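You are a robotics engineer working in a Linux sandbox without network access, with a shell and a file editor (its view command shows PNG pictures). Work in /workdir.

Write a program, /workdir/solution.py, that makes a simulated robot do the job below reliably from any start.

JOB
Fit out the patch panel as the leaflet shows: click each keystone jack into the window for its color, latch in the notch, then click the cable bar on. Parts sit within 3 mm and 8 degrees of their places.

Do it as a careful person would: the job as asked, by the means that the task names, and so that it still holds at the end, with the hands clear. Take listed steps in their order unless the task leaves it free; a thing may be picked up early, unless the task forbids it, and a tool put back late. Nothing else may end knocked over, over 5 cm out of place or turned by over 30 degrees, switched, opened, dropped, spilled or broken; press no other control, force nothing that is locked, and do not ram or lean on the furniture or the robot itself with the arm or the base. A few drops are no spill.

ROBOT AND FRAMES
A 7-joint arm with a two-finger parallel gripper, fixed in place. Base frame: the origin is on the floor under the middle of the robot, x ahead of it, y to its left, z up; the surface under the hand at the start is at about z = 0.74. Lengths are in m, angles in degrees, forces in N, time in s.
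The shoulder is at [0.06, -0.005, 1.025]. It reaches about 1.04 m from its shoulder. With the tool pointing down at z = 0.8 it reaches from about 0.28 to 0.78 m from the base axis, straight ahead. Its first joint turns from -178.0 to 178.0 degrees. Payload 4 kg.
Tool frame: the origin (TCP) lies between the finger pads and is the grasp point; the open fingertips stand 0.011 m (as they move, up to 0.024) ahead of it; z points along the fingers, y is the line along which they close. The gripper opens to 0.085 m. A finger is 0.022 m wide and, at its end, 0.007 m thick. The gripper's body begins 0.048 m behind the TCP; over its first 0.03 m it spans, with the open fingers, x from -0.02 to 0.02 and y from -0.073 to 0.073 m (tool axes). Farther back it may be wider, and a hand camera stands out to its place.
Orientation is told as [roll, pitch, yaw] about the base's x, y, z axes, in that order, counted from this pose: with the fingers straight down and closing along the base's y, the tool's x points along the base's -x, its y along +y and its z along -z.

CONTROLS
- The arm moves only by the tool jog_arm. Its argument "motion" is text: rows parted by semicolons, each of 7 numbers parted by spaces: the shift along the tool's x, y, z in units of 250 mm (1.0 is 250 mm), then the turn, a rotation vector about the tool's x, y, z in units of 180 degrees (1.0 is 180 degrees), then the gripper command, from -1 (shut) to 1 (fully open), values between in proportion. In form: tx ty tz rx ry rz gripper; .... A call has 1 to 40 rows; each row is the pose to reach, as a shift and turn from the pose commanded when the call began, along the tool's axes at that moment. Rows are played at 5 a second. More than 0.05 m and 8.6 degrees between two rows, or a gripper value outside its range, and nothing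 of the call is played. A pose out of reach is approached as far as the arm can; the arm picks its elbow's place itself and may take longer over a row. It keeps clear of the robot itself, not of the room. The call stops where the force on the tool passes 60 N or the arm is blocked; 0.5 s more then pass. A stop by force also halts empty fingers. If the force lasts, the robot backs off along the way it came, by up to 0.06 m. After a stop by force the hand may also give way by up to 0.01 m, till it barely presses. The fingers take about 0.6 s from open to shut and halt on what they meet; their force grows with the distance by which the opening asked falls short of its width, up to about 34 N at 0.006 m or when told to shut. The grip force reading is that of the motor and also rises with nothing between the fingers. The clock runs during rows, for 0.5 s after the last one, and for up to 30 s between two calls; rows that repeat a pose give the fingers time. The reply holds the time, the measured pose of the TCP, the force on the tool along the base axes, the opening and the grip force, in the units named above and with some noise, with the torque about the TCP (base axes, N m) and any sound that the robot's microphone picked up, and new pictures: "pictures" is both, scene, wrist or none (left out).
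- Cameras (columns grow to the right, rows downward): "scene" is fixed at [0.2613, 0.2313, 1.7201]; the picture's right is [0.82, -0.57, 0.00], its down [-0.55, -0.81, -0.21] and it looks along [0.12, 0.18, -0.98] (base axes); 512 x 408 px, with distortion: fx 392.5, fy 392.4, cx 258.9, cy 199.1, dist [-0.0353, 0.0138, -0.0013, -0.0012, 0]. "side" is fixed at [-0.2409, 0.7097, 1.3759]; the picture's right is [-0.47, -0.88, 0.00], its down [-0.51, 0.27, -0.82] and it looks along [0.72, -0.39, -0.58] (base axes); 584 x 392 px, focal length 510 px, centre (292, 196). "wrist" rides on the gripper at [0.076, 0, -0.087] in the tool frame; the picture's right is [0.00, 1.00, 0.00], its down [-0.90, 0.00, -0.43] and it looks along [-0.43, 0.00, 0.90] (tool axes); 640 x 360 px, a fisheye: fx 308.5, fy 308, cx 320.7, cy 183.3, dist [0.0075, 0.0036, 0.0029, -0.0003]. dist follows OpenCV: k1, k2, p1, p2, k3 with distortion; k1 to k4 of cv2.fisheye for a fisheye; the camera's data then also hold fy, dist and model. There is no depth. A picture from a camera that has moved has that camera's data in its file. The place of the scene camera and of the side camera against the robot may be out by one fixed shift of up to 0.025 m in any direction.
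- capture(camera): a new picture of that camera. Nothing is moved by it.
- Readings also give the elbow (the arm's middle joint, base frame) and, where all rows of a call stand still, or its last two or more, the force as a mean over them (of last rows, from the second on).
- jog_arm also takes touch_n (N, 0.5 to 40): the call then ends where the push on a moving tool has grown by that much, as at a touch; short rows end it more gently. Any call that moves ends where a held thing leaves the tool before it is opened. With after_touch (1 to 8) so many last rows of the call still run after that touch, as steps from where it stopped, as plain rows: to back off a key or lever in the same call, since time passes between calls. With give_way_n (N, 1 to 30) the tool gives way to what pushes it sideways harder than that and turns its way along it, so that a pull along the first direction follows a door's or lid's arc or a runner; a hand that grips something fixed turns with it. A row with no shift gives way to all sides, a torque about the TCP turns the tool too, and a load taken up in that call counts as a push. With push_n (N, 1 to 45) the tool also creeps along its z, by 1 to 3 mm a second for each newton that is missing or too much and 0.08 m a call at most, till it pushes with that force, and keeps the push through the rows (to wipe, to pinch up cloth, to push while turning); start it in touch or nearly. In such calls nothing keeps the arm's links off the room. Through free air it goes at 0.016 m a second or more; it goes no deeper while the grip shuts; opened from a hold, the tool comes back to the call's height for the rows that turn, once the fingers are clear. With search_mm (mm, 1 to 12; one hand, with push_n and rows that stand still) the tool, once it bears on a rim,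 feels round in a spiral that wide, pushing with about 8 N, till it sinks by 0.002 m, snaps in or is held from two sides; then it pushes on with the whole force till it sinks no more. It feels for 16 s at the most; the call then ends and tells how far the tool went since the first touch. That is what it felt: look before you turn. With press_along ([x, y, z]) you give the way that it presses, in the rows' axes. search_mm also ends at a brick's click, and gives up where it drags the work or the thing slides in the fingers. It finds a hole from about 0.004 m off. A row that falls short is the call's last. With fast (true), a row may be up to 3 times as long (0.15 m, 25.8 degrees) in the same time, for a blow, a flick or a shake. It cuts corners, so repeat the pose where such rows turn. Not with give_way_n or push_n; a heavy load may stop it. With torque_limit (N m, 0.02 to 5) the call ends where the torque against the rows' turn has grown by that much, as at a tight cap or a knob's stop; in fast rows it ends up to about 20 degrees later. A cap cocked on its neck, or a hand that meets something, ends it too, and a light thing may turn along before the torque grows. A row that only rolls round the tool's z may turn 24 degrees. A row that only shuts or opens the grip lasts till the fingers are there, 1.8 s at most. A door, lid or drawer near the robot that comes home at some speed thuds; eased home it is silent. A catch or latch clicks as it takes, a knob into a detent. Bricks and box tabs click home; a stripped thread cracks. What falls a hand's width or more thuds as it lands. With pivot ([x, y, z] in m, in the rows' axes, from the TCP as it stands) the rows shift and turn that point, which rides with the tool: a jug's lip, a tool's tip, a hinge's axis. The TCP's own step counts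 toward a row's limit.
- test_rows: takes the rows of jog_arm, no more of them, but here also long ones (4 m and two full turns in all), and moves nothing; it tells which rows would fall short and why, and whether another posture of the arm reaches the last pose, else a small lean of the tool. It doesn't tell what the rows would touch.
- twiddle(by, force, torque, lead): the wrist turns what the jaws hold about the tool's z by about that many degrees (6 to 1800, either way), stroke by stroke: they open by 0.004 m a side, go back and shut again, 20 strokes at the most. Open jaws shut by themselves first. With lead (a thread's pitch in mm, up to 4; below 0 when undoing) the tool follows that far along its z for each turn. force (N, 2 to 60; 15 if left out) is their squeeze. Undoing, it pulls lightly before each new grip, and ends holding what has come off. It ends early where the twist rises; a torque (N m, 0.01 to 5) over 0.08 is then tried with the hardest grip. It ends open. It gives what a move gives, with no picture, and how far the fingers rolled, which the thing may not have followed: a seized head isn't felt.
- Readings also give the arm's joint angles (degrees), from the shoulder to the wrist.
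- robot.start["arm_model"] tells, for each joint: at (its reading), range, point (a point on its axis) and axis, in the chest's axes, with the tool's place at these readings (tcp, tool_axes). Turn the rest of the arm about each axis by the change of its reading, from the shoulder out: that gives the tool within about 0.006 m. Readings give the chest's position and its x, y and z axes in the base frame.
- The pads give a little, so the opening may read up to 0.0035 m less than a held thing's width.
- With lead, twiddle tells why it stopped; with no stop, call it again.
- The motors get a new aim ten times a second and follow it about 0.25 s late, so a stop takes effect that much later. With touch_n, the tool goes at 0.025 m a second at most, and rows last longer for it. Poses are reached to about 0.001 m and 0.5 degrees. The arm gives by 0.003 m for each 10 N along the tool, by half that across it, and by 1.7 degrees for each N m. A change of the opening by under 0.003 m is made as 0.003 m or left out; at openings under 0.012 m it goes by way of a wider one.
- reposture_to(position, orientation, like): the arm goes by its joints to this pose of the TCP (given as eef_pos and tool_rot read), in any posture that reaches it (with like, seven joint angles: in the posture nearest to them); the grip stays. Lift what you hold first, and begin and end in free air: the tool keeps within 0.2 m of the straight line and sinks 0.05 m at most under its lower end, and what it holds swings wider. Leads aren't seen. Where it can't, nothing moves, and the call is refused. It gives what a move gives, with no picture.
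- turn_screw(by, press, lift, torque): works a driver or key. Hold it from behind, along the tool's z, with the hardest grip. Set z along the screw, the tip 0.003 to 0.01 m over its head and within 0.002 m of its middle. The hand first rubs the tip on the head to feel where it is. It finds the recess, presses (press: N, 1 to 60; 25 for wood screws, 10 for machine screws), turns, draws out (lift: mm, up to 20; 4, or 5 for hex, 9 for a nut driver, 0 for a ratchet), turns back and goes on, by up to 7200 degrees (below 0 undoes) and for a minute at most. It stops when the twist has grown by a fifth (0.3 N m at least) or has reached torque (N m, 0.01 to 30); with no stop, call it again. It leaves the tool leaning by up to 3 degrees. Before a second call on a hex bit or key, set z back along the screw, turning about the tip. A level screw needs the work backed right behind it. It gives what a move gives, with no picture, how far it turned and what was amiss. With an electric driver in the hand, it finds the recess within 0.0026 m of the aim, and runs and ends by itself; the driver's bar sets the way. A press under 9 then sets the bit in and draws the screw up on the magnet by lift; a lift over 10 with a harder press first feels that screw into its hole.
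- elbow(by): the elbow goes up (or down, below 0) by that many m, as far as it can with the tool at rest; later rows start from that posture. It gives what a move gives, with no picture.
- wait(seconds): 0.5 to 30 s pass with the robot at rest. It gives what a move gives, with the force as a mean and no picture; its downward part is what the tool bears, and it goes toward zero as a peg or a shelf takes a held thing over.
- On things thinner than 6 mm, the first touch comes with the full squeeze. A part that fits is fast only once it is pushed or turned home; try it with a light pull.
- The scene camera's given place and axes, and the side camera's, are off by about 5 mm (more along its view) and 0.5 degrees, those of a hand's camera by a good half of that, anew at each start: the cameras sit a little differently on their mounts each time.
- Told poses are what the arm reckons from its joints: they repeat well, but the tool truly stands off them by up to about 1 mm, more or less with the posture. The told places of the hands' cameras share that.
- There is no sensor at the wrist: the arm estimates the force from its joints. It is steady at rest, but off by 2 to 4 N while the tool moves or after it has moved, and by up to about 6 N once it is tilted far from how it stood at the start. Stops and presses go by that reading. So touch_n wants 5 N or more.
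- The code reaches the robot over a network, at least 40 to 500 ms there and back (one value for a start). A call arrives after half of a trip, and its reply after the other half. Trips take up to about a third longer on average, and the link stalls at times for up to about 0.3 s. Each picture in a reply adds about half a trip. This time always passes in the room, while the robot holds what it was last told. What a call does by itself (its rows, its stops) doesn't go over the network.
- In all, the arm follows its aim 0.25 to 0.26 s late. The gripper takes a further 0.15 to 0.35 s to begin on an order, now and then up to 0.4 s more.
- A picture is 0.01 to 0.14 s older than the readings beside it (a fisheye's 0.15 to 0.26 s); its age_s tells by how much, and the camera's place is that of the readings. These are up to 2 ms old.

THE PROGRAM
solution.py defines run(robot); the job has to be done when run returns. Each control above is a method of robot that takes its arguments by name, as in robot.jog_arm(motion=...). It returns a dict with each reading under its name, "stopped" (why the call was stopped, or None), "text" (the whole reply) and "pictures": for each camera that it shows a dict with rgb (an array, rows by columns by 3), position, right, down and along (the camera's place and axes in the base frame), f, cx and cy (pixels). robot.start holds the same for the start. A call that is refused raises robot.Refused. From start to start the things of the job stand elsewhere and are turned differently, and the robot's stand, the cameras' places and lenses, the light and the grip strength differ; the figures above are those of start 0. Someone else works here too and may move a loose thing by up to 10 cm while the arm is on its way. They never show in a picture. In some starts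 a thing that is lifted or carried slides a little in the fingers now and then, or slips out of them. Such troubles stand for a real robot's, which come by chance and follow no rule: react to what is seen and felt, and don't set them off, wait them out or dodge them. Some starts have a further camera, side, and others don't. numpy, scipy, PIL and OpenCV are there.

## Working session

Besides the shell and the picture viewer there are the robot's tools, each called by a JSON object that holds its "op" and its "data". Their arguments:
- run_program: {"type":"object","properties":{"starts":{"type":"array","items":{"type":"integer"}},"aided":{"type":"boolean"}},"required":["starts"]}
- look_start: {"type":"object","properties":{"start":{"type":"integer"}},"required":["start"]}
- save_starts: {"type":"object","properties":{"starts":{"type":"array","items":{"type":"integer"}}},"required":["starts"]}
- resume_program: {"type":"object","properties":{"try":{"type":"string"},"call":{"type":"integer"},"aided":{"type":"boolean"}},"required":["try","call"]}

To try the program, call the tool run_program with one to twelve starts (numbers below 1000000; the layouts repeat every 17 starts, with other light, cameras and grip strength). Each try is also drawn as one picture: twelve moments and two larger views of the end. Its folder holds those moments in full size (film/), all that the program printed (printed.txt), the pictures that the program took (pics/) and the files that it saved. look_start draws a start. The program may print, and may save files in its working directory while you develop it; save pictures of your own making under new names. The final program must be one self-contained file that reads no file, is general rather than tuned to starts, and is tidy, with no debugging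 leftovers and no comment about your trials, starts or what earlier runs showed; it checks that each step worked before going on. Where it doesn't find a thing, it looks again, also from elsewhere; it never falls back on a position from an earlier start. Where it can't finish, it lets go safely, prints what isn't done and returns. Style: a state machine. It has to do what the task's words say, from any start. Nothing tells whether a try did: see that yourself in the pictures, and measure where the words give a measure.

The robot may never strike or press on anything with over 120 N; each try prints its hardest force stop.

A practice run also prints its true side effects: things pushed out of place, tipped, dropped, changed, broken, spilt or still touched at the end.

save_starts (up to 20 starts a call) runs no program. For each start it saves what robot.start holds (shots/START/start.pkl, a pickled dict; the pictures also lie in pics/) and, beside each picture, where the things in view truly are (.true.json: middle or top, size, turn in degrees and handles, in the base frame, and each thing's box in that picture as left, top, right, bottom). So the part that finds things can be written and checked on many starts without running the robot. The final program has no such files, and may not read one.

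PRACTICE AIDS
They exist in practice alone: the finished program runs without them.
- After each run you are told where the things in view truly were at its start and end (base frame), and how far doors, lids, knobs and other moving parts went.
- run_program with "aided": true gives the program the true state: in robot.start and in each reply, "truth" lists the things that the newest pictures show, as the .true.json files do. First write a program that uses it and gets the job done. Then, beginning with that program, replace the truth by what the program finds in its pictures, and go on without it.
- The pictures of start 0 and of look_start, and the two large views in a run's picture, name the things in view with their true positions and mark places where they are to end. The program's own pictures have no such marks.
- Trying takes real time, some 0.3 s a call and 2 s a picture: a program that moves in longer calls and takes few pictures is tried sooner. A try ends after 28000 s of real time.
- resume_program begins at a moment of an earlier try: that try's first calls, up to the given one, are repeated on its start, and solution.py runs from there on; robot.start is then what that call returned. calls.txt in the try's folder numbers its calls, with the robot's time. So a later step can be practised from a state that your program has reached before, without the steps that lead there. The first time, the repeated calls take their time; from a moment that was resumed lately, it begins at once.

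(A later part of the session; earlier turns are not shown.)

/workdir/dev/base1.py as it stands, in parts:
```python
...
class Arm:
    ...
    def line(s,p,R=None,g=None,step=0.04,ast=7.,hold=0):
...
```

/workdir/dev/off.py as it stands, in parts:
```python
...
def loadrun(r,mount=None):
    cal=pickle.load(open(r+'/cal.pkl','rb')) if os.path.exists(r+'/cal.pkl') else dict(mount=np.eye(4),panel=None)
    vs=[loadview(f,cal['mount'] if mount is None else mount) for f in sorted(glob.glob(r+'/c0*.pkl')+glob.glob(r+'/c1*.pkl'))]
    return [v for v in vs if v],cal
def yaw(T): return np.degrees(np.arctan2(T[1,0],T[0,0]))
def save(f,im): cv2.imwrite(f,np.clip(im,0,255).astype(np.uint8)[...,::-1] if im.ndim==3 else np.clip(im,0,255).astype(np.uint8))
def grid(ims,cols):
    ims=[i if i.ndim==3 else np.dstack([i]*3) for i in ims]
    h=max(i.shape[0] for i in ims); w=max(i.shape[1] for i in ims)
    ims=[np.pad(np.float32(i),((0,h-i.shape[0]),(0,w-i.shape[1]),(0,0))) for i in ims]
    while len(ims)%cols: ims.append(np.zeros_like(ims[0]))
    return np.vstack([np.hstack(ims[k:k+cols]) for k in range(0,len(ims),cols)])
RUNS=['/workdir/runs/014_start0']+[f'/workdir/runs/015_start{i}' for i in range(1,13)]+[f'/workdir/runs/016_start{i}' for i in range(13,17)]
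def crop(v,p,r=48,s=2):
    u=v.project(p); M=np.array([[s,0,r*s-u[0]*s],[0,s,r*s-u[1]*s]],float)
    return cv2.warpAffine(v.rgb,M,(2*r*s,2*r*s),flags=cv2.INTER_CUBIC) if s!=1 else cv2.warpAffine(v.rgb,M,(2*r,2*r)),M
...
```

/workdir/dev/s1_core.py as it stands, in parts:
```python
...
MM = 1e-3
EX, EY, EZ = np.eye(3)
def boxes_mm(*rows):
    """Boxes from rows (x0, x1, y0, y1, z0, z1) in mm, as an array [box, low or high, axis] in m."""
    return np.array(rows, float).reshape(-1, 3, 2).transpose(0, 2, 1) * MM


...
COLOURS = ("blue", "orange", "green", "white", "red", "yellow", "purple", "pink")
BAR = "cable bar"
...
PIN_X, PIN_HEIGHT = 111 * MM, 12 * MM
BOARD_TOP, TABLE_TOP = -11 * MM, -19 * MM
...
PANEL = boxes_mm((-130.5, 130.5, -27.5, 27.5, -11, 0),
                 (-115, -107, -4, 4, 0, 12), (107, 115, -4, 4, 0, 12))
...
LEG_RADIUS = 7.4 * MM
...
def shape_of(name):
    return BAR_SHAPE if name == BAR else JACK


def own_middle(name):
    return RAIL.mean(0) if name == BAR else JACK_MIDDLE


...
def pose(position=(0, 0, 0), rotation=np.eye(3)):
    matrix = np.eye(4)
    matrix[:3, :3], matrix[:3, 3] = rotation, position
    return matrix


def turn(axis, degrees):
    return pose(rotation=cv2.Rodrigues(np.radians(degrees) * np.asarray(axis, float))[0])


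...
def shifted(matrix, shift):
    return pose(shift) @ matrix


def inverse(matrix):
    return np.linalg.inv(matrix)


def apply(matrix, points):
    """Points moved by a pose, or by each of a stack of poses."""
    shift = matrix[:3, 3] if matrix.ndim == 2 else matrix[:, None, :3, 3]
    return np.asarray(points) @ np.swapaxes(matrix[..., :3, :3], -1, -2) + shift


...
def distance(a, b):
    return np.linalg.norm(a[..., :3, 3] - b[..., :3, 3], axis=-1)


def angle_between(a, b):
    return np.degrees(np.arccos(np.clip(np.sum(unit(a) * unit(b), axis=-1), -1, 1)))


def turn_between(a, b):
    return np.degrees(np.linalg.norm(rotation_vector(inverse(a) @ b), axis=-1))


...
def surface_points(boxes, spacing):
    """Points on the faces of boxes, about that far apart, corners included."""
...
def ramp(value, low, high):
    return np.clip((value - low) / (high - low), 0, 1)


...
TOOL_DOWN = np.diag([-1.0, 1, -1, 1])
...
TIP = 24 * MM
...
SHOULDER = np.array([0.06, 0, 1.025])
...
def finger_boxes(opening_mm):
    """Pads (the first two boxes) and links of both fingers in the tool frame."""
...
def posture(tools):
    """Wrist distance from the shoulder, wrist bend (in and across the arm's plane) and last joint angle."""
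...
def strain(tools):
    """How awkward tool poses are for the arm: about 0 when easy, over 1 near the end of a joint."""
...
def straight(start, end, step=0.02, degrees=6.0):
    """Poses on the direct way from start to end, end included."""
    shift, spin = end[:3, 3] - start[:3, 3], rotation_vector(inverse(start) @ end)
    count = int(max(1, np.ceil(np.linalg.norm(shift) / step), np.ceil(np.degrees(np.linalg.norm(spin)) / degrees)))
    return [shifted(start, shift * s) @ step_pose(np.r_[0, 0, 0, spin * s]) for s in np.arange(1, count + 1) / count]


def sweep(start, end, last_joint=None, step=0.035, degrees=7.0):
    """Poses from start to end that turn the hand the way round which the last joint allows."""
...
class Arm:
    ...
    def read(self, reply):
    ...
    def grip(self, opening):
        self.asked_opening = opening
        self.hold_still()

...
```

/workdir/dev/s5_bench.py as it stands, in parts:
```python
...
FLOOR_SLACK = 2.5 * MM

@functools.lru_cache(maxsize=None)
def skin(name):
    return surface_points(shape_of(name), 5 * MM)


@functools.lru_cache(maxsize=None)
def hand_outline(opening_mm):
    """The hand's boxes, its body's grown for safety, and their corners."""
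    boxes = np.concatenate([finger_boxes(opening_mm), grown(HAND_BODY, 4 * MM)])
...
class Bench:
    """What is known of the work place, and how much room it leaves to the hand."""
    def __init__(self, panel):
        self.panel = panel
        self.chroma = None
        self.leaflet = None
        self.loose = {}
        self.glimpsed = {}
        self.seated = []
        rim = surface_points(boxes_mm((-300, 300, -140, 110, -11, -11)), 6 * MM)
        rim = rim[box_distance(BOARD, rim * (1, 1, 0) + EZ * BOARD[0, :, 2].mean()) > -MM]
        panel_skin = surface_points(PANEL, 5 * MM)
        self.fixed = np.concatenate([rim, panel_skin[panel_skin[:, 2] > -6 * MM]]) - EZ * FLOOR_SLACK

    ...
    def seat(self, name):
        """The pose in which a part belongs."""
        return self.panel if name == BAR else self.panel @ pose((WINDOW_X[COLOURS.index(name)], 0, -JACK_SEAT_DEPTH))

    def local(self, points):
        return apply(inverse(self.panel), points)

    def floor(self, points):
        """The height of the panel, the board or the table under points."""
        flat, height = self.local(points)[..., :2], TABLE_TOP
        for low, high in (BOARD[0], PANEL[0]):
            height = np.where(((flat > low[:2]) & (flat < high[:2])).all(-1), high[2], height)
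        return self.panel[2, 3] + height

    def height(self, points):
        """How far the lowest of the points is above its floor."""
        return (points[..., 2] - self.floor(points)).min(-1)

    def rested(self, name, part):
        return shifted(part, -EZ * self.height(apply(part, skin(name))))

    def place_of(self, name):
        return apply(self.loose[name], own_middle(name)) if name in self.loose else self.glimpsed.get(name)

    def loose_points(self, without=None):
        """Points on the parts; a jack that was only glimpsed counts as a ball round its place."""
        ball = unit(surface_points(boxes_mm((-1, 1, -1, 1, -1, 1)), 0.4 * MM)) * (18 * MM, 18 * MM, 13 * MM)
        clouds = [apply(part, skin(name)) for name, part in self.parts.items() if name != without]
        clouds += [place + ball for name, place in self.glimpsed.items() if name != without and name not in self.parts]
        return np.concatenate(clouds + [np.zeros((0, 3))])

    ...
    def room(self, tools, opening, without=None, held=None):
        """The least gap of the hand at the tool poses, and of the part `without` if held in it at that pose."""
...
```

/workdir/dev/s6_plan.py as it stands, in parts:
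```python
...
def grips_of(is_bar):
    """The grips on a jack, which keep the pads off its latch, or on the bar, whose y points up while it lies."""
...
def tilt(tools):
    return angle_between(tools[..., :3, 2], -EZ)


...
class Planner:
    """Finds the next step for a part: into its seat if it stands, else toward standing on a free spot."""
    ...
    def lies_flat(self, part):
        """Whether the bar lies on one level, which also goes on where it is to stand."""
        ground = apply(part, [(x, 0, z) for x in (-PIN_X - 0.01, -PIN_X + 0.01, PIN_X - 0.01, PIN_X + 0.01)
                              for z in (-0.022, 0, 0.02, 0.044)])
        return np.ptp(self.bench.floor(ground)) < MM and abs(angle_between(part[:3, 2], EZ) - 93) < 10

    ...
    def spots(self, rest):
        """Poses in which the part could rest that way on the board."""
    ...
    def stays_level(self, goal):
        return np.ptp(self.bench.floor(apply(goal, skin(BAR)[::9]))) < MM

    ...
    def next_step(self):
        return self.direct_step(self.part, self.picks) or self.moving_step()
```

```bash
cd /workdir; cat > /tmp/tp.py <<'EOF'
exec(open('/workdir/dev/off.py').read())
from multiprocessing import Pool
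cv2.setNumThreads(1)
BS=pickle.load(open('/workdir/dev/benches.pkl','rb'))
class FA:
    tool=pose((.4,.2,1))@TOOL_DOWN; last_joint=0
    def can_play(s,p): return True
def one(k):
    b=Bench(BS[k]['panel']); b.chroma=BS[k]['chroma']; b.leaflet=BS[k]['leaflet']; b.loose=dict(BS[k]['loose']); o=[]; t0=time.time(); tm=0
    B=b.loose[BAR]
    if B[2,1]<0: b.loose[BAR]=B@turn(EZ,180)
    for n in COLOURS+(BAR,):
        r=[]
        for i in range(5):
            t=time.time(); p=Planner(b,FA(),n); st=p.next_step(); tm=max(tm,time.time()-t)
            if st is None: r.append('NONE(%d)'%len(p.picks)); break
            pk=b.loose[n]@st.grip.hold; e=st.goal@st.grip.hold
            r.append('%s%d/%d(%.1f,%.1f)'%(st.grip.use[:2],tilt(pk),tilt(e),strain(pk),strain(e)))
            if n==BAR: r.append(str(np.round(b.local(st.goal[:3,3])[:2]*1e3)))
            b.loose[n]=st.goal
            if distance(st.goal,b.seat(n))<1e-4: break
        del b.loose[n]; b.seated.append(n)
        if n==BAR or len(r)!=2 or 'NONE' in ''.join(r) or max(strain(pk),strain(e))>.6: o.append(n[:3]+':'+' '.join(r))
        elif float(r[0].split('(')[1].split(',')[0])>.7: o.append(n[:3]+':'+' '.join(r))
    return '%d %.0fs max %.1f '%(k,time.time()-t0,tm)+' | '.join(o)
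if __name__=='__main__':
    for r in Pool(2).imap(one,range(17)): print(r,flush=True)
EOF
export OMP_NUM_THREADS=1 OPENBLAS_NUM_THREADS=1; python /tmp/tp.py
```

```text
0 25s max 6.1 blu:st34/54(1.2,0.0) se0/0(0.0,0.0) | gre:mo0/0(0.2,0.0) st45/44(0.0,0.2) se0/0(0.0,0.0) | whi:st34/54(1.0,0.0) se0/0(0.0,0.0) | red:NONE(5) | yel:st33/54(2.3,0.0) se0/0(0.0,0.0) | pur:st35/54(2.2,0.4) se0/0(0.0,0.0) | cab:mo2/2(0.8,0.0) [-156.  -81.] mo2/2(0.0,0.0) [-156.  -81.] mo2/2(0.0,0.0) [-156.  -81.] mo2/2(0.0,0.0) [-156.  -81.] mo2/2(0.0,0.0) [-156.  -81.]
1 8s max 1.7 blu:mo0/0(0.0,0.0) st45/45(0.0,0.2) se0/0(0.0,0.0) | gre:mo0/0(0.1,0.0) st45/45(0.0,0.2) se0/0(0.0,0.0) | whi:mo1/0(0.1,0.0) st45/45(0.0,0.2) se0/0(0.0,0.0) | pin:st35/54(0.9,0.0) se0/0(0.0,0.0) | cab:mo3/2(0.0,0.0) [-156.  -81.] ro32/61(0.0,1.2) [-158.  -88.] se0/0(0.0,0.0) [-0.  0.]
2 8s max 1.4 gre:mo0/0(0.1,0.0) st45/45(0.0,0.2) se0/0(0.0,0.0) | whi:st21/54(1.6,0.0) se0/0(0.0,0.0) | pur:NONE(0) | pin:st34/54(2.4,0.0) se0/0(0.0,0.0) | cab:se0/0(0.3,0.0) [ 0. -0.]
3 10s max 2.3 blu:mo0/0(0.0,0.0) st35/54(0.5,0.0) se0/0(0.0,0.0) | ora:mo13/0(2.1,0.0) st35/54(0.3,0.0) se0/0(0.0,0.0) | red:st30/54(1.2,0.4) se0/0(0.0,0.0) | pin:st47/54(4.8,0.0) se0/0(0.0,0.0) | cab:se0/0(0.0,0.0) [0. 0.]
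4 9s max 1.1 gre:mo0/0(0.0,0.0) st45/45(0.0,0.3) se0/0(0.0,0.0) | red:st34/54(2.3,0.3) se0/0(0.0,0.0) | yel:mo0/0(0.0,0.0) st45/45(0.7,0.0) se0/0(0.0,0.0) | cab:mo3/2(0.1,0.0) [-156.  -81.] mo2/2(0.0,0.0) [-156.  -81.] mo2/2(0.0,0.0) [-156.  -81.] mo2/2(0.0,0.0) [-156.  -81.] mo2/2(0.0,0.0) [-156.  -81.]
5 7s max 1.1 gre:mo22/0(2.6,0.0) st45/45(0.0,0.4) se0/0(0.0,0.0) | red:mo1/0(0.0,0.0) st45/45(0.0,0.3) se0/0(0.0,0.0) | cab:mo9/2(1.4,0.0) [-156.  -81.] ro32/61(1.2,1.1) [-158.  -88.] se0/0(0.0,0.0) [0. 0.]
6 58s max 52.3 blu:NONE(0) | ora:mo23/0(0.3,0.0) st45/44(0.0,0.2) se0/0(0.0,0.0) | pur:st45/44(1.9,0.0) se0/0(0.0,0.0) | cab:NONE(6)
7 8s max 1.9 cab:se0/0(0.0,0.0) [ 0. -0.]
8 62s max 54.7 blu:mo0/0(0.0,0.0) st45/45(0.0,0.4) se0/0(0.0,0.0) | ora:mo1/0(0.0,0.0) st45/45(0.0,0.2) se0/0(0.0,0.0) | whi:st35/54(1.6,0.4) se0/0(0.0,0.0) | red:mo0/0(0.3,0.0) st45/45(0.0,0.4) se0/0(0.0,0.0) | yel:mo1/0(0.0,0.0) st45/45(0.5,0.0) se0/0(0.0,0.0) | pur:st34/54(1.3,0.5) se0/0(0.0,0.0) | pin:mo22/0(0.0,0.0) st45/45(0.0,0.2) se0/0(0.0,0.0) | cab:NONE(10)
9 7s max 1.3 cab:mo28/2(3.4,0.0) [-156.  -81.] ro32/61(0.7,0.6) [-158.  -88.] se0/0(0.0,0.0) [ 0. -0.]
10 74s max 64.9 ora:mo0/0(1.3,0.0) st45/45(0.0,0.2) se0/0(0.0,0.0) | whi:mo0/0(0.7,0.0) st45/45(0.0,0.4) se0/0(0.0,0.0) | red:mo15/0(7.1,0.0) st45/45(0.3,0.0) se0/0(0.0,0.0) | pur:mo20/0(5.2,0.0) st45/45(0.0,0.2) se0/0(0.0,0.0) | cab:NONE(10)
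11 20s max 6.9 blu:st35/54(1.1,0.0) se0/0(0.0,0.0) | ora:mo1/0(0.3,0.0) st45/45(0.5,0.0) se0/0(0.0,0.0) | red:st35/54(0.8,0.4) se0/0(0.0,0.0) | pur:st45/45(1.7,0.0) se0/0(0.0,0.0) | cab:mo17/2(3.8,0.0) [-156.  -81.] mo2/2(0.0,0.0) [-156.  -81.] mo2/2(0.0,0.0) [-156.  -81.] mo2/2(0.0,0.0) [-156.  -81.] mo2/2(0.0,0.0) [-156.  -81.]
12 9s max 0.8 blu:mo1/0(0.0,0.0) st45/45(0.5,0.0) se0/0(0.0,0.0) | whi:mo1/0(0.0,0.0) st45/45(0.0,0.2) se0/0(0.1,0.0) | pur:mo1/0(2.3,0.0) st45/45(0.0,0.5) se0/0(0.0,0.0) | cab:se0/0(0.1,0.0) [ 0. -0.]
13 13s max 2.5 ora:mo0/0(0.0,0.0) st45/45(0.0,0.2) se0/0(0.0,0.0) | whi:st35/54(1.1,0.0) se0/0(0.0,0.0) | pin:st35/54(1.9,0.0) se0/0(0.0,0.0) | cab:mo7/2(0.0,0.0) [-156.  -81.] mo2/2(0.0,0.0) [-156.  -81.] mo2/2(0.0,0.0) [-156.  -81.] mo2/2(0.0,0.0) [-156.  -81.] mo2/2(0.0,0.0) [-156.  -81.]
14 9s max 1.5 blu:st44/45(1.4,0.0) se0/0(0.0,0.0) | ora:st31/44(7.8,0.0) se0/0(0.0,0.0) | red:st45/44(1.3,0.0) se0/0(0.0,0.0) | yel:mo0/0(0.8,0.0) st45/44(0.0,0.2) se0/0(0.0,0.0) | cab:se0/0(0.2,0.0) [-0.  0.]
15 10s max 1.3 blu:NONE(2) | whi:st45/45(1.0,0.0) se0/0(0.0,0.0) | yel:mo0/0(0.0,0.0) st45/45(0.0,0.2) se0/0(0.0,0.0) | pur:st35/45(2.4,0.0) se0/0(0.0,0.0) | cab:mo0/2(0.0,0.0) [ -90. -107.] ro32/61(0.3,2.0) [ -90. -114.] se0/0(0.0,0.0) [ 0. -0.]
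16 17s max 2.8 ora:mo20/0(2.6,0.0) st45/45(0.0,0.2) se0/0(0.0,0.0) | red:mo0/0(0.3,0.0) st45/45(0.0,0.2) se0/0(0.0,0.0) | pur:st34/54(0.8,0.0) se0/0(0.0,0.0) | cab:mo6/2(0.7,0.0) [-150. -107.] mo2/2(0.0,0.0) [-150. -107.] mo2/2(0.0,0.0) [-150. -107.] mo2/2(0.0,0.0) [-150. -107.] mo2/2(0.0,0.0) [-150. -107.]
```

```bash
cd /workdir; cat > /tmp/tq.py <<'EOF'
exec(open('/workdir/dev/off.py').read())
BS=pickle.load(open('/workdir/dev/benches.pkl','rb'))
for k in range(17):
    L=BS[k]['loose']; P=BS[k]['panel']
    print(k,'panel r %.2f'%np.linalg.norm(P[:2,3]-SHOULDER[:2]),np.round(apply(inverse(P),SHOULDER),2),' '.join('%s %.2f'%(n[:3],np.linalg.norm(apply(T,own_middle(n))[:2]-SHOULDER[:2])) for n,T in L.items()))
import pprint
d=pickle.load(open(sorted(glob.glob('/workdir/shots/*/start.pkl'))[0],'rb')); 
am=d['arm_model']; print(am)
EOF
python /tmp/tq.py
```

```text
0 panel r 0.55 [ 0.07 -0.55  0.27] cab 0.69 blu 0.42 ora 0.48 gre 0.66 whi 0.46 red 0.75 yel 0.65 pur 0.70 pin 0.57
1 panel r 0.53 [ 0.27 -0.45  0.27] cab 0.59 blu 0.34 ora 0.58 gre 0.32 whi 0.63 red 0.73 yel 0.41 pur 0.77 pin 0.53
2 panel r 0.60 [ 0.02 -0.6   0.27] cab 0.68 blu 0.59 ora 0.52 gre 0.65 whi 0.72 red 0.69 yel 0.65 pur 0.46 pin 0.73
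3 panel r 0.48 [ 0.17 -0.45  0.27] cab 0.55 blu 0.55 ora 0.67 gre 0.50 whi 0.69 red 0.61 yel 0.54 pur 0.43 pin 0.31
4 panel r 0.50 [ 0.07 -0.5   0.27] cab 0.63 blu 0.37 ora 0.45 gre 0.61 whi 0.46 red 0.66 yel 0.50 pur 0.43 pin 0.49
5 panel r 0.51 [ 0.12 -0.5   0.27] cab 0.68 blu 0.52 ora 0.56 gre 0.64 whi 0.39 red 0.62 yel 0.63 pur 0.51 pin 0.42
6 panel r 0.59 [ 0.22 -0.55  0.27] cab 0.68 blu 0.64 ora 0.45 gre 0.42 whi 0.53 red 0.55 yel 0.63 pur 0.77 pin 0.51
7 panel r 0.51 [ 0.18 -0.48  0.27] cab 0.59 blu 0.64 ora 0.52 gre 0.44 whi 0.48 red 0.56 yel 0.43 pur 0.51 pin 0.43
8 panel r 0.59 [ 0.22 -0.55  0.27] cab 0.66 blu 0.55 ora 0.60 gre 0.44 whi 0.51 red 0.68 yel 0.60 pur 0.59 pin 0.49
9 panel r 0.48 [ 0.17 -0.45  0.27] cab 0.60 blu 0.31 ora 0.37 gre 0.33 whi 0.61 red 0.69 yel 0.54 pur 0.59 pin 0.32
10 panel r 0.59 [ 0.22 -0.55  0.27] cab 0.65 blu 0.42 ora 0.74 gre 0.43 whi 0.70 red 0.80 yel 0.43 pur 0.72 pin 0.40
11 panel r 0.55 [ 0.07 -0.55  0.27] cab 0.70 blu 0.58 ora 0.68 gre 0.63 whi 0.64 red 0.53 yel 0.63 pur 0.38 pin 0.46
12 panel r 0.58 [ 0.17 -0.55  0.27] cab 0.65 blu 0.64 ora 0.72 gre 0.45 whi 0.56 red 0.54 yel 0.38 pur 0.77 pin 0.49
13 panel r 0.50 [ 0.07 -0.5   0.27] cab 0.58 blu 0.42 ora 0.62 gre 0.60 whi 0.47 red 0.52 yel 0.65 pur 0.61 pin 0.42
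14 panel r 0.59 [ 0.22 -0.55  0.27] cab 0.66 blu 0.44 ora 0.82 gre 0.45 whi 0.77 red 0.70 yel 0.71 pur 0.58 pin 0.61
15 panel r 0.49 [ 0.23 -0.43  0.27] cab 0.54 blu 0.30 ora 0.72 gre 0.33 whi 0.58 red 0.63 yel 0.58 pur 0.66 pin 0.41
16 panel r 0.51 [ 0.18 -0.48  0.27] cab 0.67 blu 0.37 ora 0.64 gre 0.59 whi 0.47 red 0.67 yel 0.54 pur 0.49 pin 0.58
{'at': [-1.0, 17.39, -39.42, 99.7, 11.89, 67.12, 138.18], 'range': [[-175.0, 175.0], [-126.0, 126.0], [-175.0, 175.0], [2.0, 145.0], [-175.0, 175.0], [-117.0, 117.0], [-175.0, 175.0]], 'point': [[0.06, 0.0, -0.1284], [0.0599, -0.0054, 0.0], [0.1227, -0.0128, 0.2008], [0.1818, -0.009, 0.4027], [0.3212, 0.124, 0.323], [0.3938, 0.1892, 0.2818], [0.3938, 0.1894, 0.1144]], 'axis': [[0.0, 0.0, 1.0], [0.0175, 0.9998, 0.0], [-0.2988, 0.0052, -0.9543], [-0.5925, 0.7829, 0.1898], [-0.6871, -0.6141, 0.3884], [-0.6664, 0.7456, 0.0], [-0.0003, -0.0003, 1.0]], 'slides': [False, False, False, False, False, False, False], 'tcp': [0.3938, 0.1894, -0.0277], 'tool_axes': [[-1.0, 0.0006, -0.0003], [0.0006, 1.0, 0.0003], [0.0003, 0.0003, -1.0]]}
```

```bash
cd /workdir; cat > /tmp/tq.py <<'EOF'
exec(open('/workdir/dev/off.py').read())
BS=pickle.load(open('/workdir/dev/benches.pkl','rb'))
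class FA:
    tool=pose((.4,.2,1))@TOOL_DOWN; last_joint=0
    def can_play(s,p): return True
for k in (0,6,9,15):
    b=Bench(BS[k]['panel']); b.leaflet=BS[k]['leaflet']; B=BS[k]['loose'][BAR]
    if B[2,1]<0: B=B@turn(EZ,180)
    b.loose={BAR:B}; b.seated=list(COLOURS); p=Planner(b,FA(),BAR)
    G=p.spots(LYING_BAR); G=np.array([g for g in G if p.gap(g)>.012 and p.stays_level(g) and p.lies_flat(g)]); print(k,len(G),np.round(b.local(SHOULDER),2))
    R=[]
    for i,g in enumerate(grips_of(True)):
        if g.use=='roll':
            W=np.array([G@FOOT_EDGE@turn(EX,-a)@inverse(FOOT_EDGE)@g.hold for a in (0,45,93)]); S=strain(W)
            if W[2,0][2,0]<0: continue
            for j in range(len(G)): R.append((S[:,j].max(),i,j,W[:,j]))
    R.sort(key=lambda r:r[0])
    for s,i,j,W in R[:6]:
        L=inverse(b.panel)@G[j]
        print('  %.2f'%s,i,np.round(L[:2,3]*1e3),round(yaw(L)),[np.round(posture(w),2).tolist() for w in W[::2]],np.round([b.room([w],.026,BAR)*1e3 for w in W],1))
EOF
python /tmp/tq.py
```

```text
0 34 [ 0.07 -0.55  0.27]
  1.92 15 [-165.    0.] -45 [[0.44, 23.75, -31.89, 55.0], [0.69, 112.44, 34.25, 146.67]] [ 4.4 16.2 -9.2]
  2.50 15 [-156.  -81.] 165 [[0.73, 117.06, 18.75, -40.62], [0.47, -4.58, -58.8, 11.6]] [ 4.4 16.2  8.8]
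  2.54 15 [-120. -107.] 180 [[0.7, 99.39, 13.03, -23.52], [0.34, -44.16, -52.04, -10.68]] [ 4.4 16.2  8.8]
  2.56 15 [ -90. -107.] 180 [[0.69, 96.51, 11.9, -20.84], [0.32, -51.98, -50.49, -14.79]] [ 4.4 16.2  8.8]
  2.62 15 [-150. -107.] 180 [[0.71, 103.21, 14.1, -26.43], [0.37, -36.79, -53.3, -6.25]] [ 4.4 16.2  8.8]
  2.68 15 [ -60. -107.] 180 [[0.67, 94.22, 10.73, -18.3], [0.29, -60.29, -48.54, -18.5]] [ 4.4 16.2  8.8]
6 34 [ 0.22 -0.55  0.27]
  1.45 15 [-165.    0.] -45 [[0.56, 47.77, -31.65, 59.39], [0.7, 106.83, 44.51, 136.53]] [ 4.4 16.2 -9.2]
  2.54 15 [  60. -107.] 180 [[0.69, 97.17, 12.21, -21.53], [0.33, -49.94, -50.92, -13.78]] [ 4.4 16.2  8.8]
  2.55 13 [156. -81.] -165 [[0.68, 96.27, -7.43, 12.73], [0.26, -79.37, 37.63, 19.66]] [ 4.4 16.2  8.8]
  2.55 15 [  30. -107.] 180 [[0.7, 100.26, 13.31, -24.25], [0.35, -42.25, -52.39, -9.58]] [ 4.4 16.2  8.8]
  2.57 13 [-150. -107.] 180 [[0.68, 96.14, 11.75, -20.48], [0.32, -53.15, -50.24, -15.36]] [ 4.4 16.2  8.8]
  2.64 15 [  90. -107.] 180 [[0.68, 94.74, 11.04, -18.96], [0.3, -58.12, -49.09, -17.61]] [ 4.4 16.2  8.8]
9 34 [ 0.17 -0.45  0.27]
  0.66 15 [-156.  -81.] 165 [[0.69, 91.41, 23.46, -44.48], [0.53, 33.08, -60.82, -145.59]] [ 4.4 16.2  8.8]
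  0.85 15 [-165.    0.] -45 [[0.46, 37.54, -30.89, 45.69], [0.59, 86.28, 41.81, 152.44]] [ 4.4 16.2 -9.2]
  2.06 15 [-120. -107.] 180 [[0.67, 88.38, 18.71, -32.39], [0.42, -2.68, -60.48, 2.3]] [ 4.4 16.2  8.8]
  2.06 13 [-156.  -81.] 165 [[0.55, 69.16, 16.87, -23.79], [0.32, -1.38, -60.47, -19.95]] [ 4.4 16.2  8.8]
  2.27 15 [-150. -107.] 180 [[0.68, 92.09, 19.59, -35.31], [0.45, 3.03, -60.55, -159.14]] [ 4.4 16.2  8.8]
  2.46 15 [-144.  -39.] -15 [[0.32, -3.28, -29.46, -179.89], [0.69, 115.65, 22.72, 157.83]] [ 4.4 16.2 -5.7]
15 34 [ 0.23 -0.43  0.27]
  0.76 15 [-165.    0.] -45 [[0.5, 46.12, -30.02, 46.4], [0.58, 80.93, 46.09, 150.61]] [ 4.4 16.2 -9.2]
  1.07 15 [-150. -107.] 180 [[0.71, 97.91, 21.45, -41.4], [0.5, 16.45, -60.87, -149.66]] [ 4.4 16.2  8.8]
  1.10 15 [-156.  -81.] 165 [[0.71, 95.99, 25.11, -50.75], [0.58, 46.72, -60.42, -138.2]] [ 4.4 16.2  8.8]
  1.37 15 [-120. -107.] 180 [[0.69, 92.43, 20.69, -37.92], [0.47, 11.22, -60.85, -154.88]] [ 4.4 16.2  8.8]
  1.70 13 [-156.  -81.] 165 [[0.55, 68.06, 19.61, -28.36], [0.37, 15.96, -59.5, -175.31]] [ 4.4 16.2  8.8]
  2.00 15 [ -90. -107.] 180 [[0.67, 88.32, 19.88, -34.87], [0.44, 5.9, -60.83, -160.29]] [ 4.4 16.2  8.8]
```

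```bash
cd /workdir; cat > dev/s6_plan.py <<'EOF'


# ---------------------------------------------------------------------------------------------
# Choosing the grip and where to take a part
# ---------------------------------------------------------------------------------------------

# hold: the tool's pose in the part's frame; width: what the fingers close on; use: what the grip is good for.
Grip = collections.namedtuple("Grip", "hold width use cost")
# goal: the part's pose when it is let go; way: the tool's poses for a roll, else None.
Step = collections.namedtuple("Step", "name grip goal way")

FINGER_PLAY = 11 * MM
APPROACH = 45 * MM
CLEARANCE = 2.5 * MM
MOST_TILT, MOST_STRAIN, DETOUR = 57, 1.7, 1.3
LYING_BAR = turn(EX, 93)
FOOT_EDGE = pose((0, -LEG_RADIUS, 0))


def grip_pair(tip_mm, backward, closing, width_mm, use, cost=0.0):
    """Both grips with the fingertips at a point, the hand `backward` from there, closing along a line."""
    z = -np.asarray(backward)
    return [Grip(pose(np.multiply(tip_mm, MM) - z * TIP, np.column_stack([np.cross(y, z), y, z])),
                 width_mm * MM, use, cost) for y in (closing, -closing)]


def leaning(start, toward, degrees):
    return start * np.cos(np.radians(degrees)) + toward * np.sin(np.radians(degrees))


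@functools.lru_cache(maxsize=None)
def grips_of(is_bar):
    """The grips on a jack, which keep the pads off its latch, or on the bar, whose y points up while it lies."""
    grips = []
    if is_bar:
        for x, lean in itertools.product((0, -15, 15), (0, -18, 18, -32, 32)):
            cost = abs(x) / 40 + abs(lean) / 100
            grips += grip_pair((x, 0, 33), leaning(EZ, EX, lean), EY, 11.6, "move" if cost else "seat", cost)
            grips += grip_pair((x, -6, 39.5), leaning(EY, EX, lean), EZ, 9, "move", cost)
        for x in (-PIN_X / MM, PIN_X / MM):
            # Of each pair, only the grip that ends with the hand's camera on top has room.
            grips += grip_pair((x, -1, 14), leaning(EZ, EY, 61), EX, 14.8, "roll")[1:]
        return grips
    grips += grip_pair((0, -0.7, 17.7), EZ, EY, 17.3, "seat")
    grips += grip_pair((0, -0.7, 15), EZ, EX, 16.4, "move", 0.1)
    for side in (-1, 1):
        for lean, x, z in ((35, 0.2, 19.8), (45, 0.9, 20.4), (55, 1.7, 20.7), (70, -2, 28), (90, -5, 28.5),
                           (110, -2.5, 31.2), (128, 0.3, 34)):
            use = "stand" if lean < 60 else "move"
            grips += grip_pair((side * x, -0.7, z), leaning(EZ, side * EX, lean), EY, 17.3, use, min(abs(lean - 45) / 60, 0.3))
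        for lean in (35, 45, 55, 72, 90, 110, 130):
            back, use = leaning(EZ, side * EY, lean), "stand" if lean < 60 else "move"
            grips += grip_pair((0, -0.7, 15) - back, back, EX, 16.4, use, min(abs(lean - 45) / 60, 0.2))
    for angle in range(0, 360, 18):
        back = leaning(EX, EY, angle)
        grips += grip_pair((0, -0.7, 14.1) - 3 * back, back, EZ, 28.3, "move", 0.15)
    return grips


def tilt(tools):
    return angle_between(tools[..., :3, 2], -EZ)


def is_upright(part):
    return angle_between(part[:3, 2], EZ) < 15


def levelled(part):
    """The pose with the part's x made level and its z upright."""
    return pose(part[:3, 3]) @ turn(EZ, np.degrees(np.arctan2(part[1, 0], part[0, 0])))


def backed_off(tool, length=APPROACH):
    return tool @ pose((0, 0, -length))


class Planner:
    """Finds the next step for a part: into its seat if it stands, else toward standing on a free spot."""

    def __init__(self, bench, arm, name):
        self.bench, self.arm, self.name = bench, arm, name
        self.part, self.grips = bench.loose[name], grips_of(name == BAR)
        self.others = cKDTree(np.concatenate([bench.loose_points(name), apply(bench.panel, skin_of_panel())])[:, :2])

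    def next_step(self):
        return self.direct_step(self.part) or self.moving_step()

    def free(self, tool, grip, clearance=CLEARANCE):
        """Whether the open fingers can come to a tool pose and leave it."""
        way = [backed_off(tool, length) for length in np.linspace(0, APPROACH, 4)]
        return self.bench.room(way, grip.width + FINGER_PLAY, self.name) > clearance

    def picks(self, part, uses):
        """The grips that can be taken on the part at a pose, each as much shallower as the floor asks."""
        found = []
        for grip in self.grips:
            tool = part @ grip.hold
            if grip.use in uses and tilt(tool) < MOST_TILT and abs(tool[2, 1]) < 0.6 and strain(tool) < MOST_STRAIN:
                pads = surface_points(finger_boxes(round((grip.width + FINGER_PLAY / 2) / MM))[:2], 4 * MM)
                back = max(1.4 * MM - self.bench.height(apply(tool, pads)), 0) / -tool[2, 2]
                grip = grip._replace(hold=backed_off(grip.hold, back), cost=grip.cost + strain(tool) + back / (20 * MM))
                if back < (7 if self.name == BAR else 3.5) * MM and self.free(part @ grip.hold, grip):
                    found.append(grip)
        return found

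    def reachable(self, step):
        pick, end = self.part @ step.grip.hold, step.goal @ step.grip.hold
        way = sweep(self.arm.tool, backed_off(pick), self.arm.last_joint) + straight(backed_off(pick), pick)
        way += step.way or sweep(shifted(pick, 0.03 * EZ), shifted(end, 0.03 * EZ))
        return self.arm.can_play(way + [end, backed_off(end)])

    def level(self, parts):
        """Whether the floor is of one height under and round a part at these poses; for the bar also where it is to stand."""
        around = boxes_mm((-121, 121, -2, 2, -22, 47)) if self.name == BAR else boxes_mm((-22, 22, -22, 22, -8, 36))
        return np.ptp(self.bench.floor(apply(parts, surface_points(around, 0.08))), axis=-1) < MM

    def gap(self, part):
        return self.others.query(apply(part, skin(self.name)[::3])[:, :2])[0].min()

    def direct_step(self, part, clearance=CLEARANCE):
        """A step that seats the standing part, or that rolls the lying bar onto its feet."""
        steps = []
        if is_upright(part):
            for grip, half_turn in itertools.product(self.picks(part, ["seat"]), (0, 180) if self.name == BAR else (0,)):
                goal = self.bench.seat(self.name) @ turn(EZ, half_turn)
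                spin = abs(posture(part @ grip.hold)[3] - posture(goal @ grip.hold)[3])
                steps.append((grip.cost + strain(goal @ grip.hold) + spin / 400, Step(self.name, grip, goal, None)))
        elif self.name == BAR and self.level(part) and abs(angle_between(part[:3, 2], EZ) - 93) < 10:
            goal = self.bench.rested(BAR, levelled(part @ FOOT_EDGE) @ inverse(FOOT_EDGE))
            rolling = np.array(straight(part @ FOOT_EDGE, goal @ FOOT_EDGE, degrees=5)) @ inverse(FOOT_EDGE)
            for grip in self.picks(part, ["roll"]):
                way = rolling @ grip.hold
                if self.gap(goal) > 4 * clearance and self.bench.room(way[::3], grip.width, BAR) > clearance:
                    steps.append((strain(way).max(), Step(BAR, grip, goal, list(way))))
        for cost, step in sorted(steps, key=lambda item: item[0]):
            if cost < MOST_STRAIN and self.free(step.goal @ step.grip.hold, step.grip, clearance):
                if part is not self.part or self.reachable(step):
                    return step
        return None

    def spots(self, rest):
        """Poses in which the part could rest that way on a free spot of the board."""
        rest = rest @ pose(-shape_of(self.name).mean((0, 1)))
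        rest = shifted(rest, EZ * (BOARD_TOP - apply(rest, skin(self.name))[:, 2].min()))
        places = [pose((x, y, 0)) for x in np.arange(-0.27, 0.271, 0.03) for y in np.arange(-0.115, 0.09, 0.025)]
        spins = np.array([turn(EZ, angle) @ rest for angle in range(0, 360, 15)])
        goals = (self.bench.panel @ np.array(places)[:, None] @ spins).reshape(-1, 4, 4)
        goals = goals[self.level(goals)]
        gaps = self.others.query(apply(goals, surface_points(shape_of(self.name)[:3], 0.04))[..., :2])[0].min(1)
        return goals[gaps > 0.018], gaps[gaps > 0.018]

    def outlook(self, goals):
        """How awkward the step after this one would be from each of the goals."""
        costs, upright = [], is_upright(goals[0])
        for grip in self.grips:
            if grip.use == "seat" and upright:
                tools, seat = goals @ grip.hold, self.bench.seat(self.name) @ grip.hold
                costs.append(strain(tools) + strain(seat) + np.abs(posture(tools)[3] - posture(seat)[3]) / 400)
            elif grip.use == "stand" and not upright and tilt(goals[0] @ grip.hold) < 50:
                costs.append(DETOUR + grip.cost + strain(goals @ grip.hold))
            elif grip.use == "roll" and not upright:
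                rolled = [goals @ FOOT_EDGE @ turn(EX, -angle) @ inverse(FOOT_EDGE) @ grip.hold for angle in (0, 45, 93)]
                costs.append(strain(np.array(rolled)).max(0))
        return np.min(costs, axis=0)

    def can_go_on(self, goal):
        if self.name == BAR or is_upright(goal):
            return self.direct_step(goal, CLEARANCE + MM) is not None
        return bool(self.picks(goal, ["stand"]))

    def moving_step(self, only_aside=False):
        """The best step that takes the part to a free spot from which its next step can be done."""
        rests = [np.eye(4), LYING_BAR] if self.name == BAR else [np.eye(4), turn(EY, 90), turn(EY, -90), turn(EX, 90)]
        picks, options = self.picks(self.part, ["seat", "stand", "move"]), []
        for rest in rests:
            grips = [grip for grip in picks if tilt(rest @ grip.hold) < MOST_TILT and abs((rest @ grip.hold)[2, 1]) < 0.1]
            goals, gaps = self.spots(rest) if grips else ([], [])
            if len(goals):
                cost = self.outlook(goals) + ramp(gaps, 0.045, 0.018) / 4
                cost += (distance(goals, self.part) + distance(goals, self.bench.seat(self.name))) / 2
                for grip in grips:
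                    tools = goals @ grip.hold
                    total = cost + grip.cost + strain(tools) + turn_between(self.part @ grip.hold, tools) / 800
                    options += [(total[i], grip, goals[i]) for i in np.argsort(total)[:60] if strain(tools[i]) < 1]
        refusals = collections.Counter()
        for _, grip, goal in sorted(options, key=lambda option: option[0])[:400]:
            if refusals[id(grip)] < 3 and self.free(goal @ grip.hold, grip) and (only_aside or self.can_go_on(goal)):
                if self.reachable(Step(self.name, grip, goal, None)):
                    return Step(self.name, grip, goal, None)
                refusals[id(grip)] += 1
        return None
EOF
python - <<'EOF'
s=open('/workdir/dev/s5_bench.py').read()
s=s.replace('''        panel_skin = surface_points(PANEL, 5 * MM)
        self.fixed = np.concatenate([rim, panel_skin[panel_skin[:, 2] > -6 * MM]]) - EZ * FLOOR_SLACK''','''        self.fixed = np.concatenate([rim, skin_of_panel()]) - EZ * FLOOR_SLACK''')
s=s.replace('''@functools.lru_cache(maxsize=None)
def hand_outline''','''@functools.lru_cache(maxsize=None)
def skin_of_panel():
    points = surface_points(PANEL, 5 * MM)
    return points[points[:, 2] > -MM]


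@functools.lru_cache(maxsize=None)
def hand_outline''')
open('/workdir/dev/s5_bench.py','w').write(s)
EOF
sed -i "s/r.append('NONE(%d)'%len(p.picks))/r.append('NONE(%d)'%len(p.picks(p.part,['seat','stand','move'])))/" /tmp/tp.py; python /tmp/tp.py
```

```text
0 8s max 1.6 blu:mo0/0(0.0,0.0) st45/45(0.0,0.2) se0/0(0.0,0.0) | gre:mo18/17(0.0,0.1) st45/45(0.0,0.2) se0/0(0.0,0.0) | whi:mo1/0(0.0,0.0) st45/45(0.0,0.2) se0/0(0.0,0.0) | red:NONE(1) | yel:mo16/17(0.0,0.0) st45/44(0.0,0.2) se0/0(0.0,0.0) | pur:mo18/17(0.0,0.0) st45/45(0.2,0.0) se0/0(0.0,0.0) | cab:mo2/2(0.6,0.0) [185. -15.] ro32/61(1.0,0.6) [177. -15.] se0/0(0.0,0.0) [0. 0.]
1 6s max 0.8 blu:mo17/18(0.0,0.0) st35/55(0.1,0.3) se0/0(0.1,0.0) | gre:mo35/36(0.0,0.0) st45/45(0.0,0.2) se0/0(0.0,0.0) | whi:mo18/17(0.0,0.0) st45/45(0.0,0.2) se0/0(0.1,0.0) | cab:mo3/2(0.0,0.0) [245. -15.] ro32/61(0.0,0.7) [237. -15.] se0/0(0.0,0.0) [-0.  0.]
2 8s max 1.5 gre:mo18/17(0.0,0.0) st45/44(0.3,0.0) se0/0(0.0,0.0) | whi:st21/54(1.6,0.0) se0/0(0.0,0.0) | pur:mo0/0(0.0,0.0) st45/45(0.0,0.2) se0/0(0.0,0.0) | pin:mo17/17(0.0,0.0) st45/44(0.3,0.0) se0/0(0.0,0.0) | cab:se0/0(0.3,0.0) [ 0. -0.]
3 8s max 1.6 blu:mo0/0(0.0,0.0) st35/54(0.7,0.0) se0/0(0.0,0.0) | ora:mo7/19(0.1,0.1) st35/54(0.0,0.4) se0/0(0.0,0.0) | red:mo4/0(0.0,0.0) st45/45(0.0,0.2) se0/0(0.0,0.0) | pin:mo21/36(0.0,0.0) st45/45(0.0,0.2) se0/0(0.0,0.0) | cab:se0/0(0.0,0.0) [0. 0.]
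4 6s max 0.6 gre:mo0/0(0.0,0.0) st45/45(0.0,0.3) se0/0(0.0,0.0) | red:mo18/18(0.0,0.0) st45/45(0.0,0.2) se0/0(0.0,0.0) | yel:mo18/18(0.0,0.0) st45/45(0.0,0.3) se0/0(0.0,0.0) | cab:mo3/2(0.1,0.0) [185. -15.] ro32/61(0.2,0.4) [177. -15.] se0/0(0.0,0.0) [0. 0.]
5 5s max 0.7 gre:mo35/35(0.0,0.0) st45/45(0.0,0.3) se0/0(0.0,0.0) | red:mo1/0(0.0,0.0) st35/54(0.0,0.4) se0/0(0.0,0.0) | cab:mo9/2(1.6,0.0) [215. -15.] ro32/61(0.1,0.5) [207. -15.] se0/0(0.0,0.0) [0. 0.]
6 5s max 0.8 blu:NONE(0) | ora:mo6/19(0.0,0.0) st45/44(0.0,0.2) se0/0(0.0,0.0) | pur:mo36/36(0.1,0.0) st45/44(0.1,0.0) se0/0(0.0,0.0) | cab:NONE(0)
7 6s max 1.9 cab:se0/0(0.0,0.0) [ 0. -0.]
8 9s max 0.8 blu:mo0/0(0.0,0.0) st45/45(0.0,0.2) se0/0(0.1,0.0) | ora:mo1/0(0.0,0.0) st45/45(0.0,0.2) se0/0(0.0,0.0) | whi:mo0/0(0.0,0.0) st45/45(0.5,0.0) se0/0(0.0,0.0) | red:mo17/18(0.0,0.0) st45/45(0.2,0.0) se0/0(0.0,0.0) | yel:mo1/0(0.0,0.0) st45/45(0.4,0.0) se0/0(0.0,0.0) | pur:mo0/0(0.0,0.0) st45/45(0.0,0.2) se0/0(0.0,0.0) | pin:mo22/0(0.0,0.0) st45/45(0.0,0.2) se0/0(0.0,0.0) | cab:mo1/2(0.3,0.0) [185. -15.] ro32/61(0.0,0.9) [177. -15.] se0/0(0.0,0.0) [0. 0.]
9 4s max 0.8 cab:NONE(0)
10 6s max 0.8 ora:mo18/18(0.0,0.0) st45/45(0.0,0.2) se0/0(0.0,0.0) | whi:mo35/36(0.0,0.0) st45/45(0.1,0.0) se0/0(0.0,0.0) | red:mo36/36(1.6,0.0) st45/45(0.0,0.0) se0/0(0.0,0.0) | pur:mo19/37(0.6,0.0) st45/45(0.0,0.3) se0/0(0.0,0.0) | cab:mo1/2(0.1,0.0) [185. -15.] ro32/61(0.0,0.9) [177. -15.] se0/0(0.0,0.0) [0. 0.]
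11 5s max 0.8 blu:st35/54(1.1,0.0) se0/0(0.0,0.0) | ora:mo17/17(0.0,0.0) st45/45(0.2,0.0) se0/0(0.0,0.0) | red:st35/54(0.8,0.3) se0/0(0.0,0.0) | pur:mo0/0(0.0,0.0) st45/45(0.0,0.2) se0/0(0.0,0.0) | cab:NONE(0)
12 6s max 0.8 blu:mo1/0(0.0,0.0) st45/45(0.5,0.0) se0/0(0.0,0.0) | whi:mo18/17(0.0,0.0) st45/45(0.0,0.2) se0/0(0.0,0.0) | pur:mo37/36(0.1,0.0) st45/45(0.0,0.0) se0/0(0.0,0.0) | cab:se0/0(0.1,0.0) [ 0. -0.]
13 10s max 1.9 ora:mo0/0(0.0,0.0) st45/45(0.0,0.2) se0/0(0.0,0.0) | whi:mo18/17(0.0,0.0) st45/45(0.0,0.2) se0/0(0.0,0.0) | pin:mo0/0(0.0,0.0) st45/45(0.0,0.4) se0/0(0.0,0.0) | cab:mo7/2(0.0,0.0) [185. -15.] ro32/61(0.2,0.4) [177. -15.] se0/0(0.0,0.0) [0. 0.]
14 8s max 1.6 ora:mo27/36(0.6,0.1) st45/44(0.1,0.0) se0/0(0.0,0.0) | red:st35/54(0.9,0.0) se0/0(0.0,0.0) | yel:mo19/19(0.0,0.0) st34/54(0.1,0.0) se0/0(0.0,0.0) | cab:se0/0(0.2,0.0) [-0.  0.]
15 8s max 1.9 blu:NONE(10) | whi:st45/45(1.0,0.0) se0/0(0.0,0.0) | yel:mo0/0(0.0,0.0) st45/45(0.0,0.2) se0/0(0.0,0.0) | pur:mo23/36(0.0,0.0) st45/45(0.1,0.0) se0/0(0.0,0.0) | cab:mo0/2(0.0,0.0) [215. -15.] ro32/61(0.0,0.6) [207. -15.] se0/0(0.0,0.0) [ 0. -0.]
16 9s max 2.2 ora:mo8/19(0.1,0.0) st45/45(0.0,0.2) se0/0(0.0,0.0) | red:mo19/19(0.0,0.0) st45/45(0.0,0.2) se0/0(0.0,0.0) | pur:mo0/0(0.0,0.0) st45/45(0.0,0.2) se0/0(0.0,0.0) | cab:mo6/2(0.7,0.0) [245. -15.] ro32/61(0.0,0.5) [237. -15.] se0/0(0.0,0.0) [0. 0.]
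```

```bash
cd /workdir; cat > /tmp/tq.py <<'EOF'
exec(open('/workdir/dev/off.py').read())
BS=pickle.load(open('/workdir/dev/benches.pkl','rb'))
class FA:
    tool=pose((.4,.2,1))@TOOL_DOWN; last_joint=0
    def can_play(s,p): return True
ims=[]
for k,n in ((0,'red'),(6,'blue'),(15,'blue'),(6,BAR),(9,BAR),(11,BAR)):
    b=Bench(BS[k]['panel']); b.leaflet=BS[k]['leaflet']; b.loose=dict(BS[k]['loose']); B=b.loose[BAR]
    if B[2,1]<0: b.loose[BAR]=B@turn(EZ,180)
    for c in (COLOURS+(BAR,)):
        if c==n: break
        del b.loose[c]; b.seated.append(c)
    p=Planner(b,FA(),n); print(k,n,np.round(b.local(b.place_of(n))*1e3),'up',np.round(p.part[2,:3],2)); R=[]
    for g in p.grips:
        t=p.part@g.hold
        if tilt(t)<57:
            pads = surface_points(finger_boxes(round((g.width + FINGER_PLAY / 2) / MM))[:2], 4 * MM)
            back = max(1.4 * MM - b.height(apply(t, pads)), 0) / -t[2, 2]; t=backed_off(t,back)
            R.append((float(strain(t)),'  %s w%.0f tilt %.0f ytilt %.2f strain %.1f %s back %.1f room %.1f'%(g.use,g.width*1e3,tilt(t),t[2,1],strain(t),np.round(posture(t),2),back*1e3,1e3*b.room([backed_off(t,l) for l in (0,.015,.03,.045)],g.width+FINGER_PLAY,n))))
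    for r in sorted(R)[:6]: print(r[1])
    vs,cal=loadrun(RUNS[k]); w=[v for v in vs if v.tag==('bar' if n==BAR else n)]
    ims.append(crop(w[0],b.place_of(n),200 if n==BAR else 100,1 if n==BAR else 2)[0])
save('/tmp/o.png',grid(ims,3))
EOF
python /tmp/tq.py
```

```text
0 red [-256.  134.   -7.] up [ 0.01 -0.97 -0.26]
  move w16 tilt 25 ytilt 0.01 strain 0.1 [ 0.64 39.81 16.66 55.52] back 0.0 room 2.5
  move w16 tilt 25 ytilt -0.01 strain 0.3 [   0.64   39.81   16.66 -124.48] back 0.0 room 2.5
  move w28 tilt 56 ytilt -0.26 strain 0.4 [  0.69  52.85 -55.65  86.28] back 8.5 room -9.3
  move w28 tilt 56 ytilt 0.26 strain 0.4 [  0.69  52.85 -55.65 -93.72] back 8.5 room 3.6
  move w28 tilt 39 ytilt 0.26 strain 1.0 [  0.72  75.6  -39.   -72.91] back 3.7 room 3.7
  move w28 tilt 39 ytilt -0.26 strain 1.0 [  0.72  75.6  -39.   107.09] back 3.7 room 3.7
6 blue [ 1. 50. -2.] up [ 1.    0.   -0.01]
  move w28 tilt 18 ytilt 0.01 strain 0.0 [ 0.54 25.19  0.43  2.96] back 0.0 room -1.8
  move w28 tilt 0 ytilt 0.01 strain 0.0 [ 0.64 60.81 -0.31  1.82] back 0.0 room -0.3
  move w17 tilt 0 ytilt -0.00 strain 0.0 [  0.64  61.43  -0.31 -89.47] back 8.2 room 4.2
  move w17 tilt 0 ytilt 0.00 strain 0.0 [ 0.64 61.43 -0.31 90.53] back 8.2 room 4.2
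  move w17 tilt 20 ytilt 0.00 strain 0.1 [  0.65  64.94 -20.02  72.06] back 9.6 room 4.2
  move w17 tilt 20 ytilt -0.00 strain 0.1 [  0.65  65.46  19.34 -71.4 ] back 7.4 room 2.3
15 blue [ 105. -160.   -7.] up [ 0.01 -0.97 -0.23]
  move w16 tilt 27 ytilt -0.01 strain 0.0 [  0.36  33.84 -21.23  29.64] back 0.0 room 3.1
  move w28 tilt 23 ytilt -0.23 strain 0.0 [ 0.4  42.74 11.91 15.67] back 0.0 room 3.5
  move w28 tilt 39 ytilt -0.23 strain 0.0 [ 0.49 67.67 10.45 11.54] back 3.0 room 1.7
  stand w16 tilt 48 ytilt 0.01 strain 0.0 [  0.35  35.6   38.33 -11.73] back 1.6 room -7.4
  move w28 tilt 56 ytilt -0.23 strain 0.1 [ 0.57 90.89  8.85  9.77] back 7.6 room -29.2
  move w16 tilt 7 ytilt -0.01 strain 0.2 [ 0.32 19.36 -6.27 60.48] back 0.0 room 5.3
6 cable bar [131. 124.  -8.] up [-0.02  0.96 -0.28]
  move w9 tilt 34 ytilt -0.28 strain 1.6 [  0.73 100.3   31.    83.44] back 7.8 room 3.5
  move w9 tilt 34 ytilt 0.28 strain 1.6 [  0.73 100.3   31.   -96.56] back 7.8 room 3.5
  move w9 tilt 34 ytilt -0.28 strain 1.6 [  0.73 101.02  30.68  84.52] back 8.5 room 4.2
  move w9 tilt 34 ytilt 0.28 strain 1.6 [  0.73 101.02  30.68 -95.48] back 8.5 room 4.2
  move w9 tilt 34 ytilt -0.28 strain 1.6 [  0.73 101.67  30.37  85.57] back 8.1 room 3.9
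  move w9 tilt 34 ytilt 0.28 strain 1.6 [  0.73 101.67  30.37 -94.43] back 8.1 room 3.9
9 cable bar [ 34. 137. -11.] up [ 0.    0.88 -0.48]
  move w9 tilt 42 ytilt -0.48 strain 2.6 [  0.74 120.12  28.7   83.54] back 14.8 room 2.6
  move w9 tilt 42 ytilt 0.48 strain 2.6 [  0.74 120.12  28.7  -96.46] back 14.8 room 2.6
  move w9 tilt 42 ytilt -0.48 strain 2.7 [  0.74 120.66  28.09  84.66] back 14.8 room 2.6
  move w9 tilt 42 ytilt 0.48 strain 2.7 [  0.74 120.66  28.09 -95.34] back 14.8 room 2.6
  move w9 tilt 42 ytilt -0.48 strain 2.8 [  0.74 121.17  27.47  85.78] back 14.8 room 2.6
  move w9 tilt 42 ytilt 0.48 strain 2.8 [  0.74 121.17  27.47 -94.22] back 14.8 room 2.6
11 cable bar [ 78. 148. -11.] up [ 0.01  0.96 -0.29]
  move w9 tilt 36 ytilt -0.29 strain 3.0 [  0.78 109.54  31.1   86.74] back 11.5 room 3.1
  move w9 tilt 36 ytilt 0.29 strain 3.0 [  0.78 109.54  31.1  -93.26] back 11.5 room 3.1
  move w9 tilt 36 ytilt -0.29 strain 3.1 [  0.78 110.16  30.72  87.76] back 11.7 room 3.1
  move w9 tilt 36 ytilt 0.29 strain 3.1 [  0.78 110.16  30.72 -92.24] back 11.7 room 3.1
  move w9 tilt 36 ytilt -0.29 strain 3.2 [  0.78 110.77  30.32  88.79] back 11.9 room 3.1
  move w9 tilt 36 ytilt 0.29 strain 3.2 [  0.78 110.77  30.32 -91.21] back 11.9 room 3.1
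```

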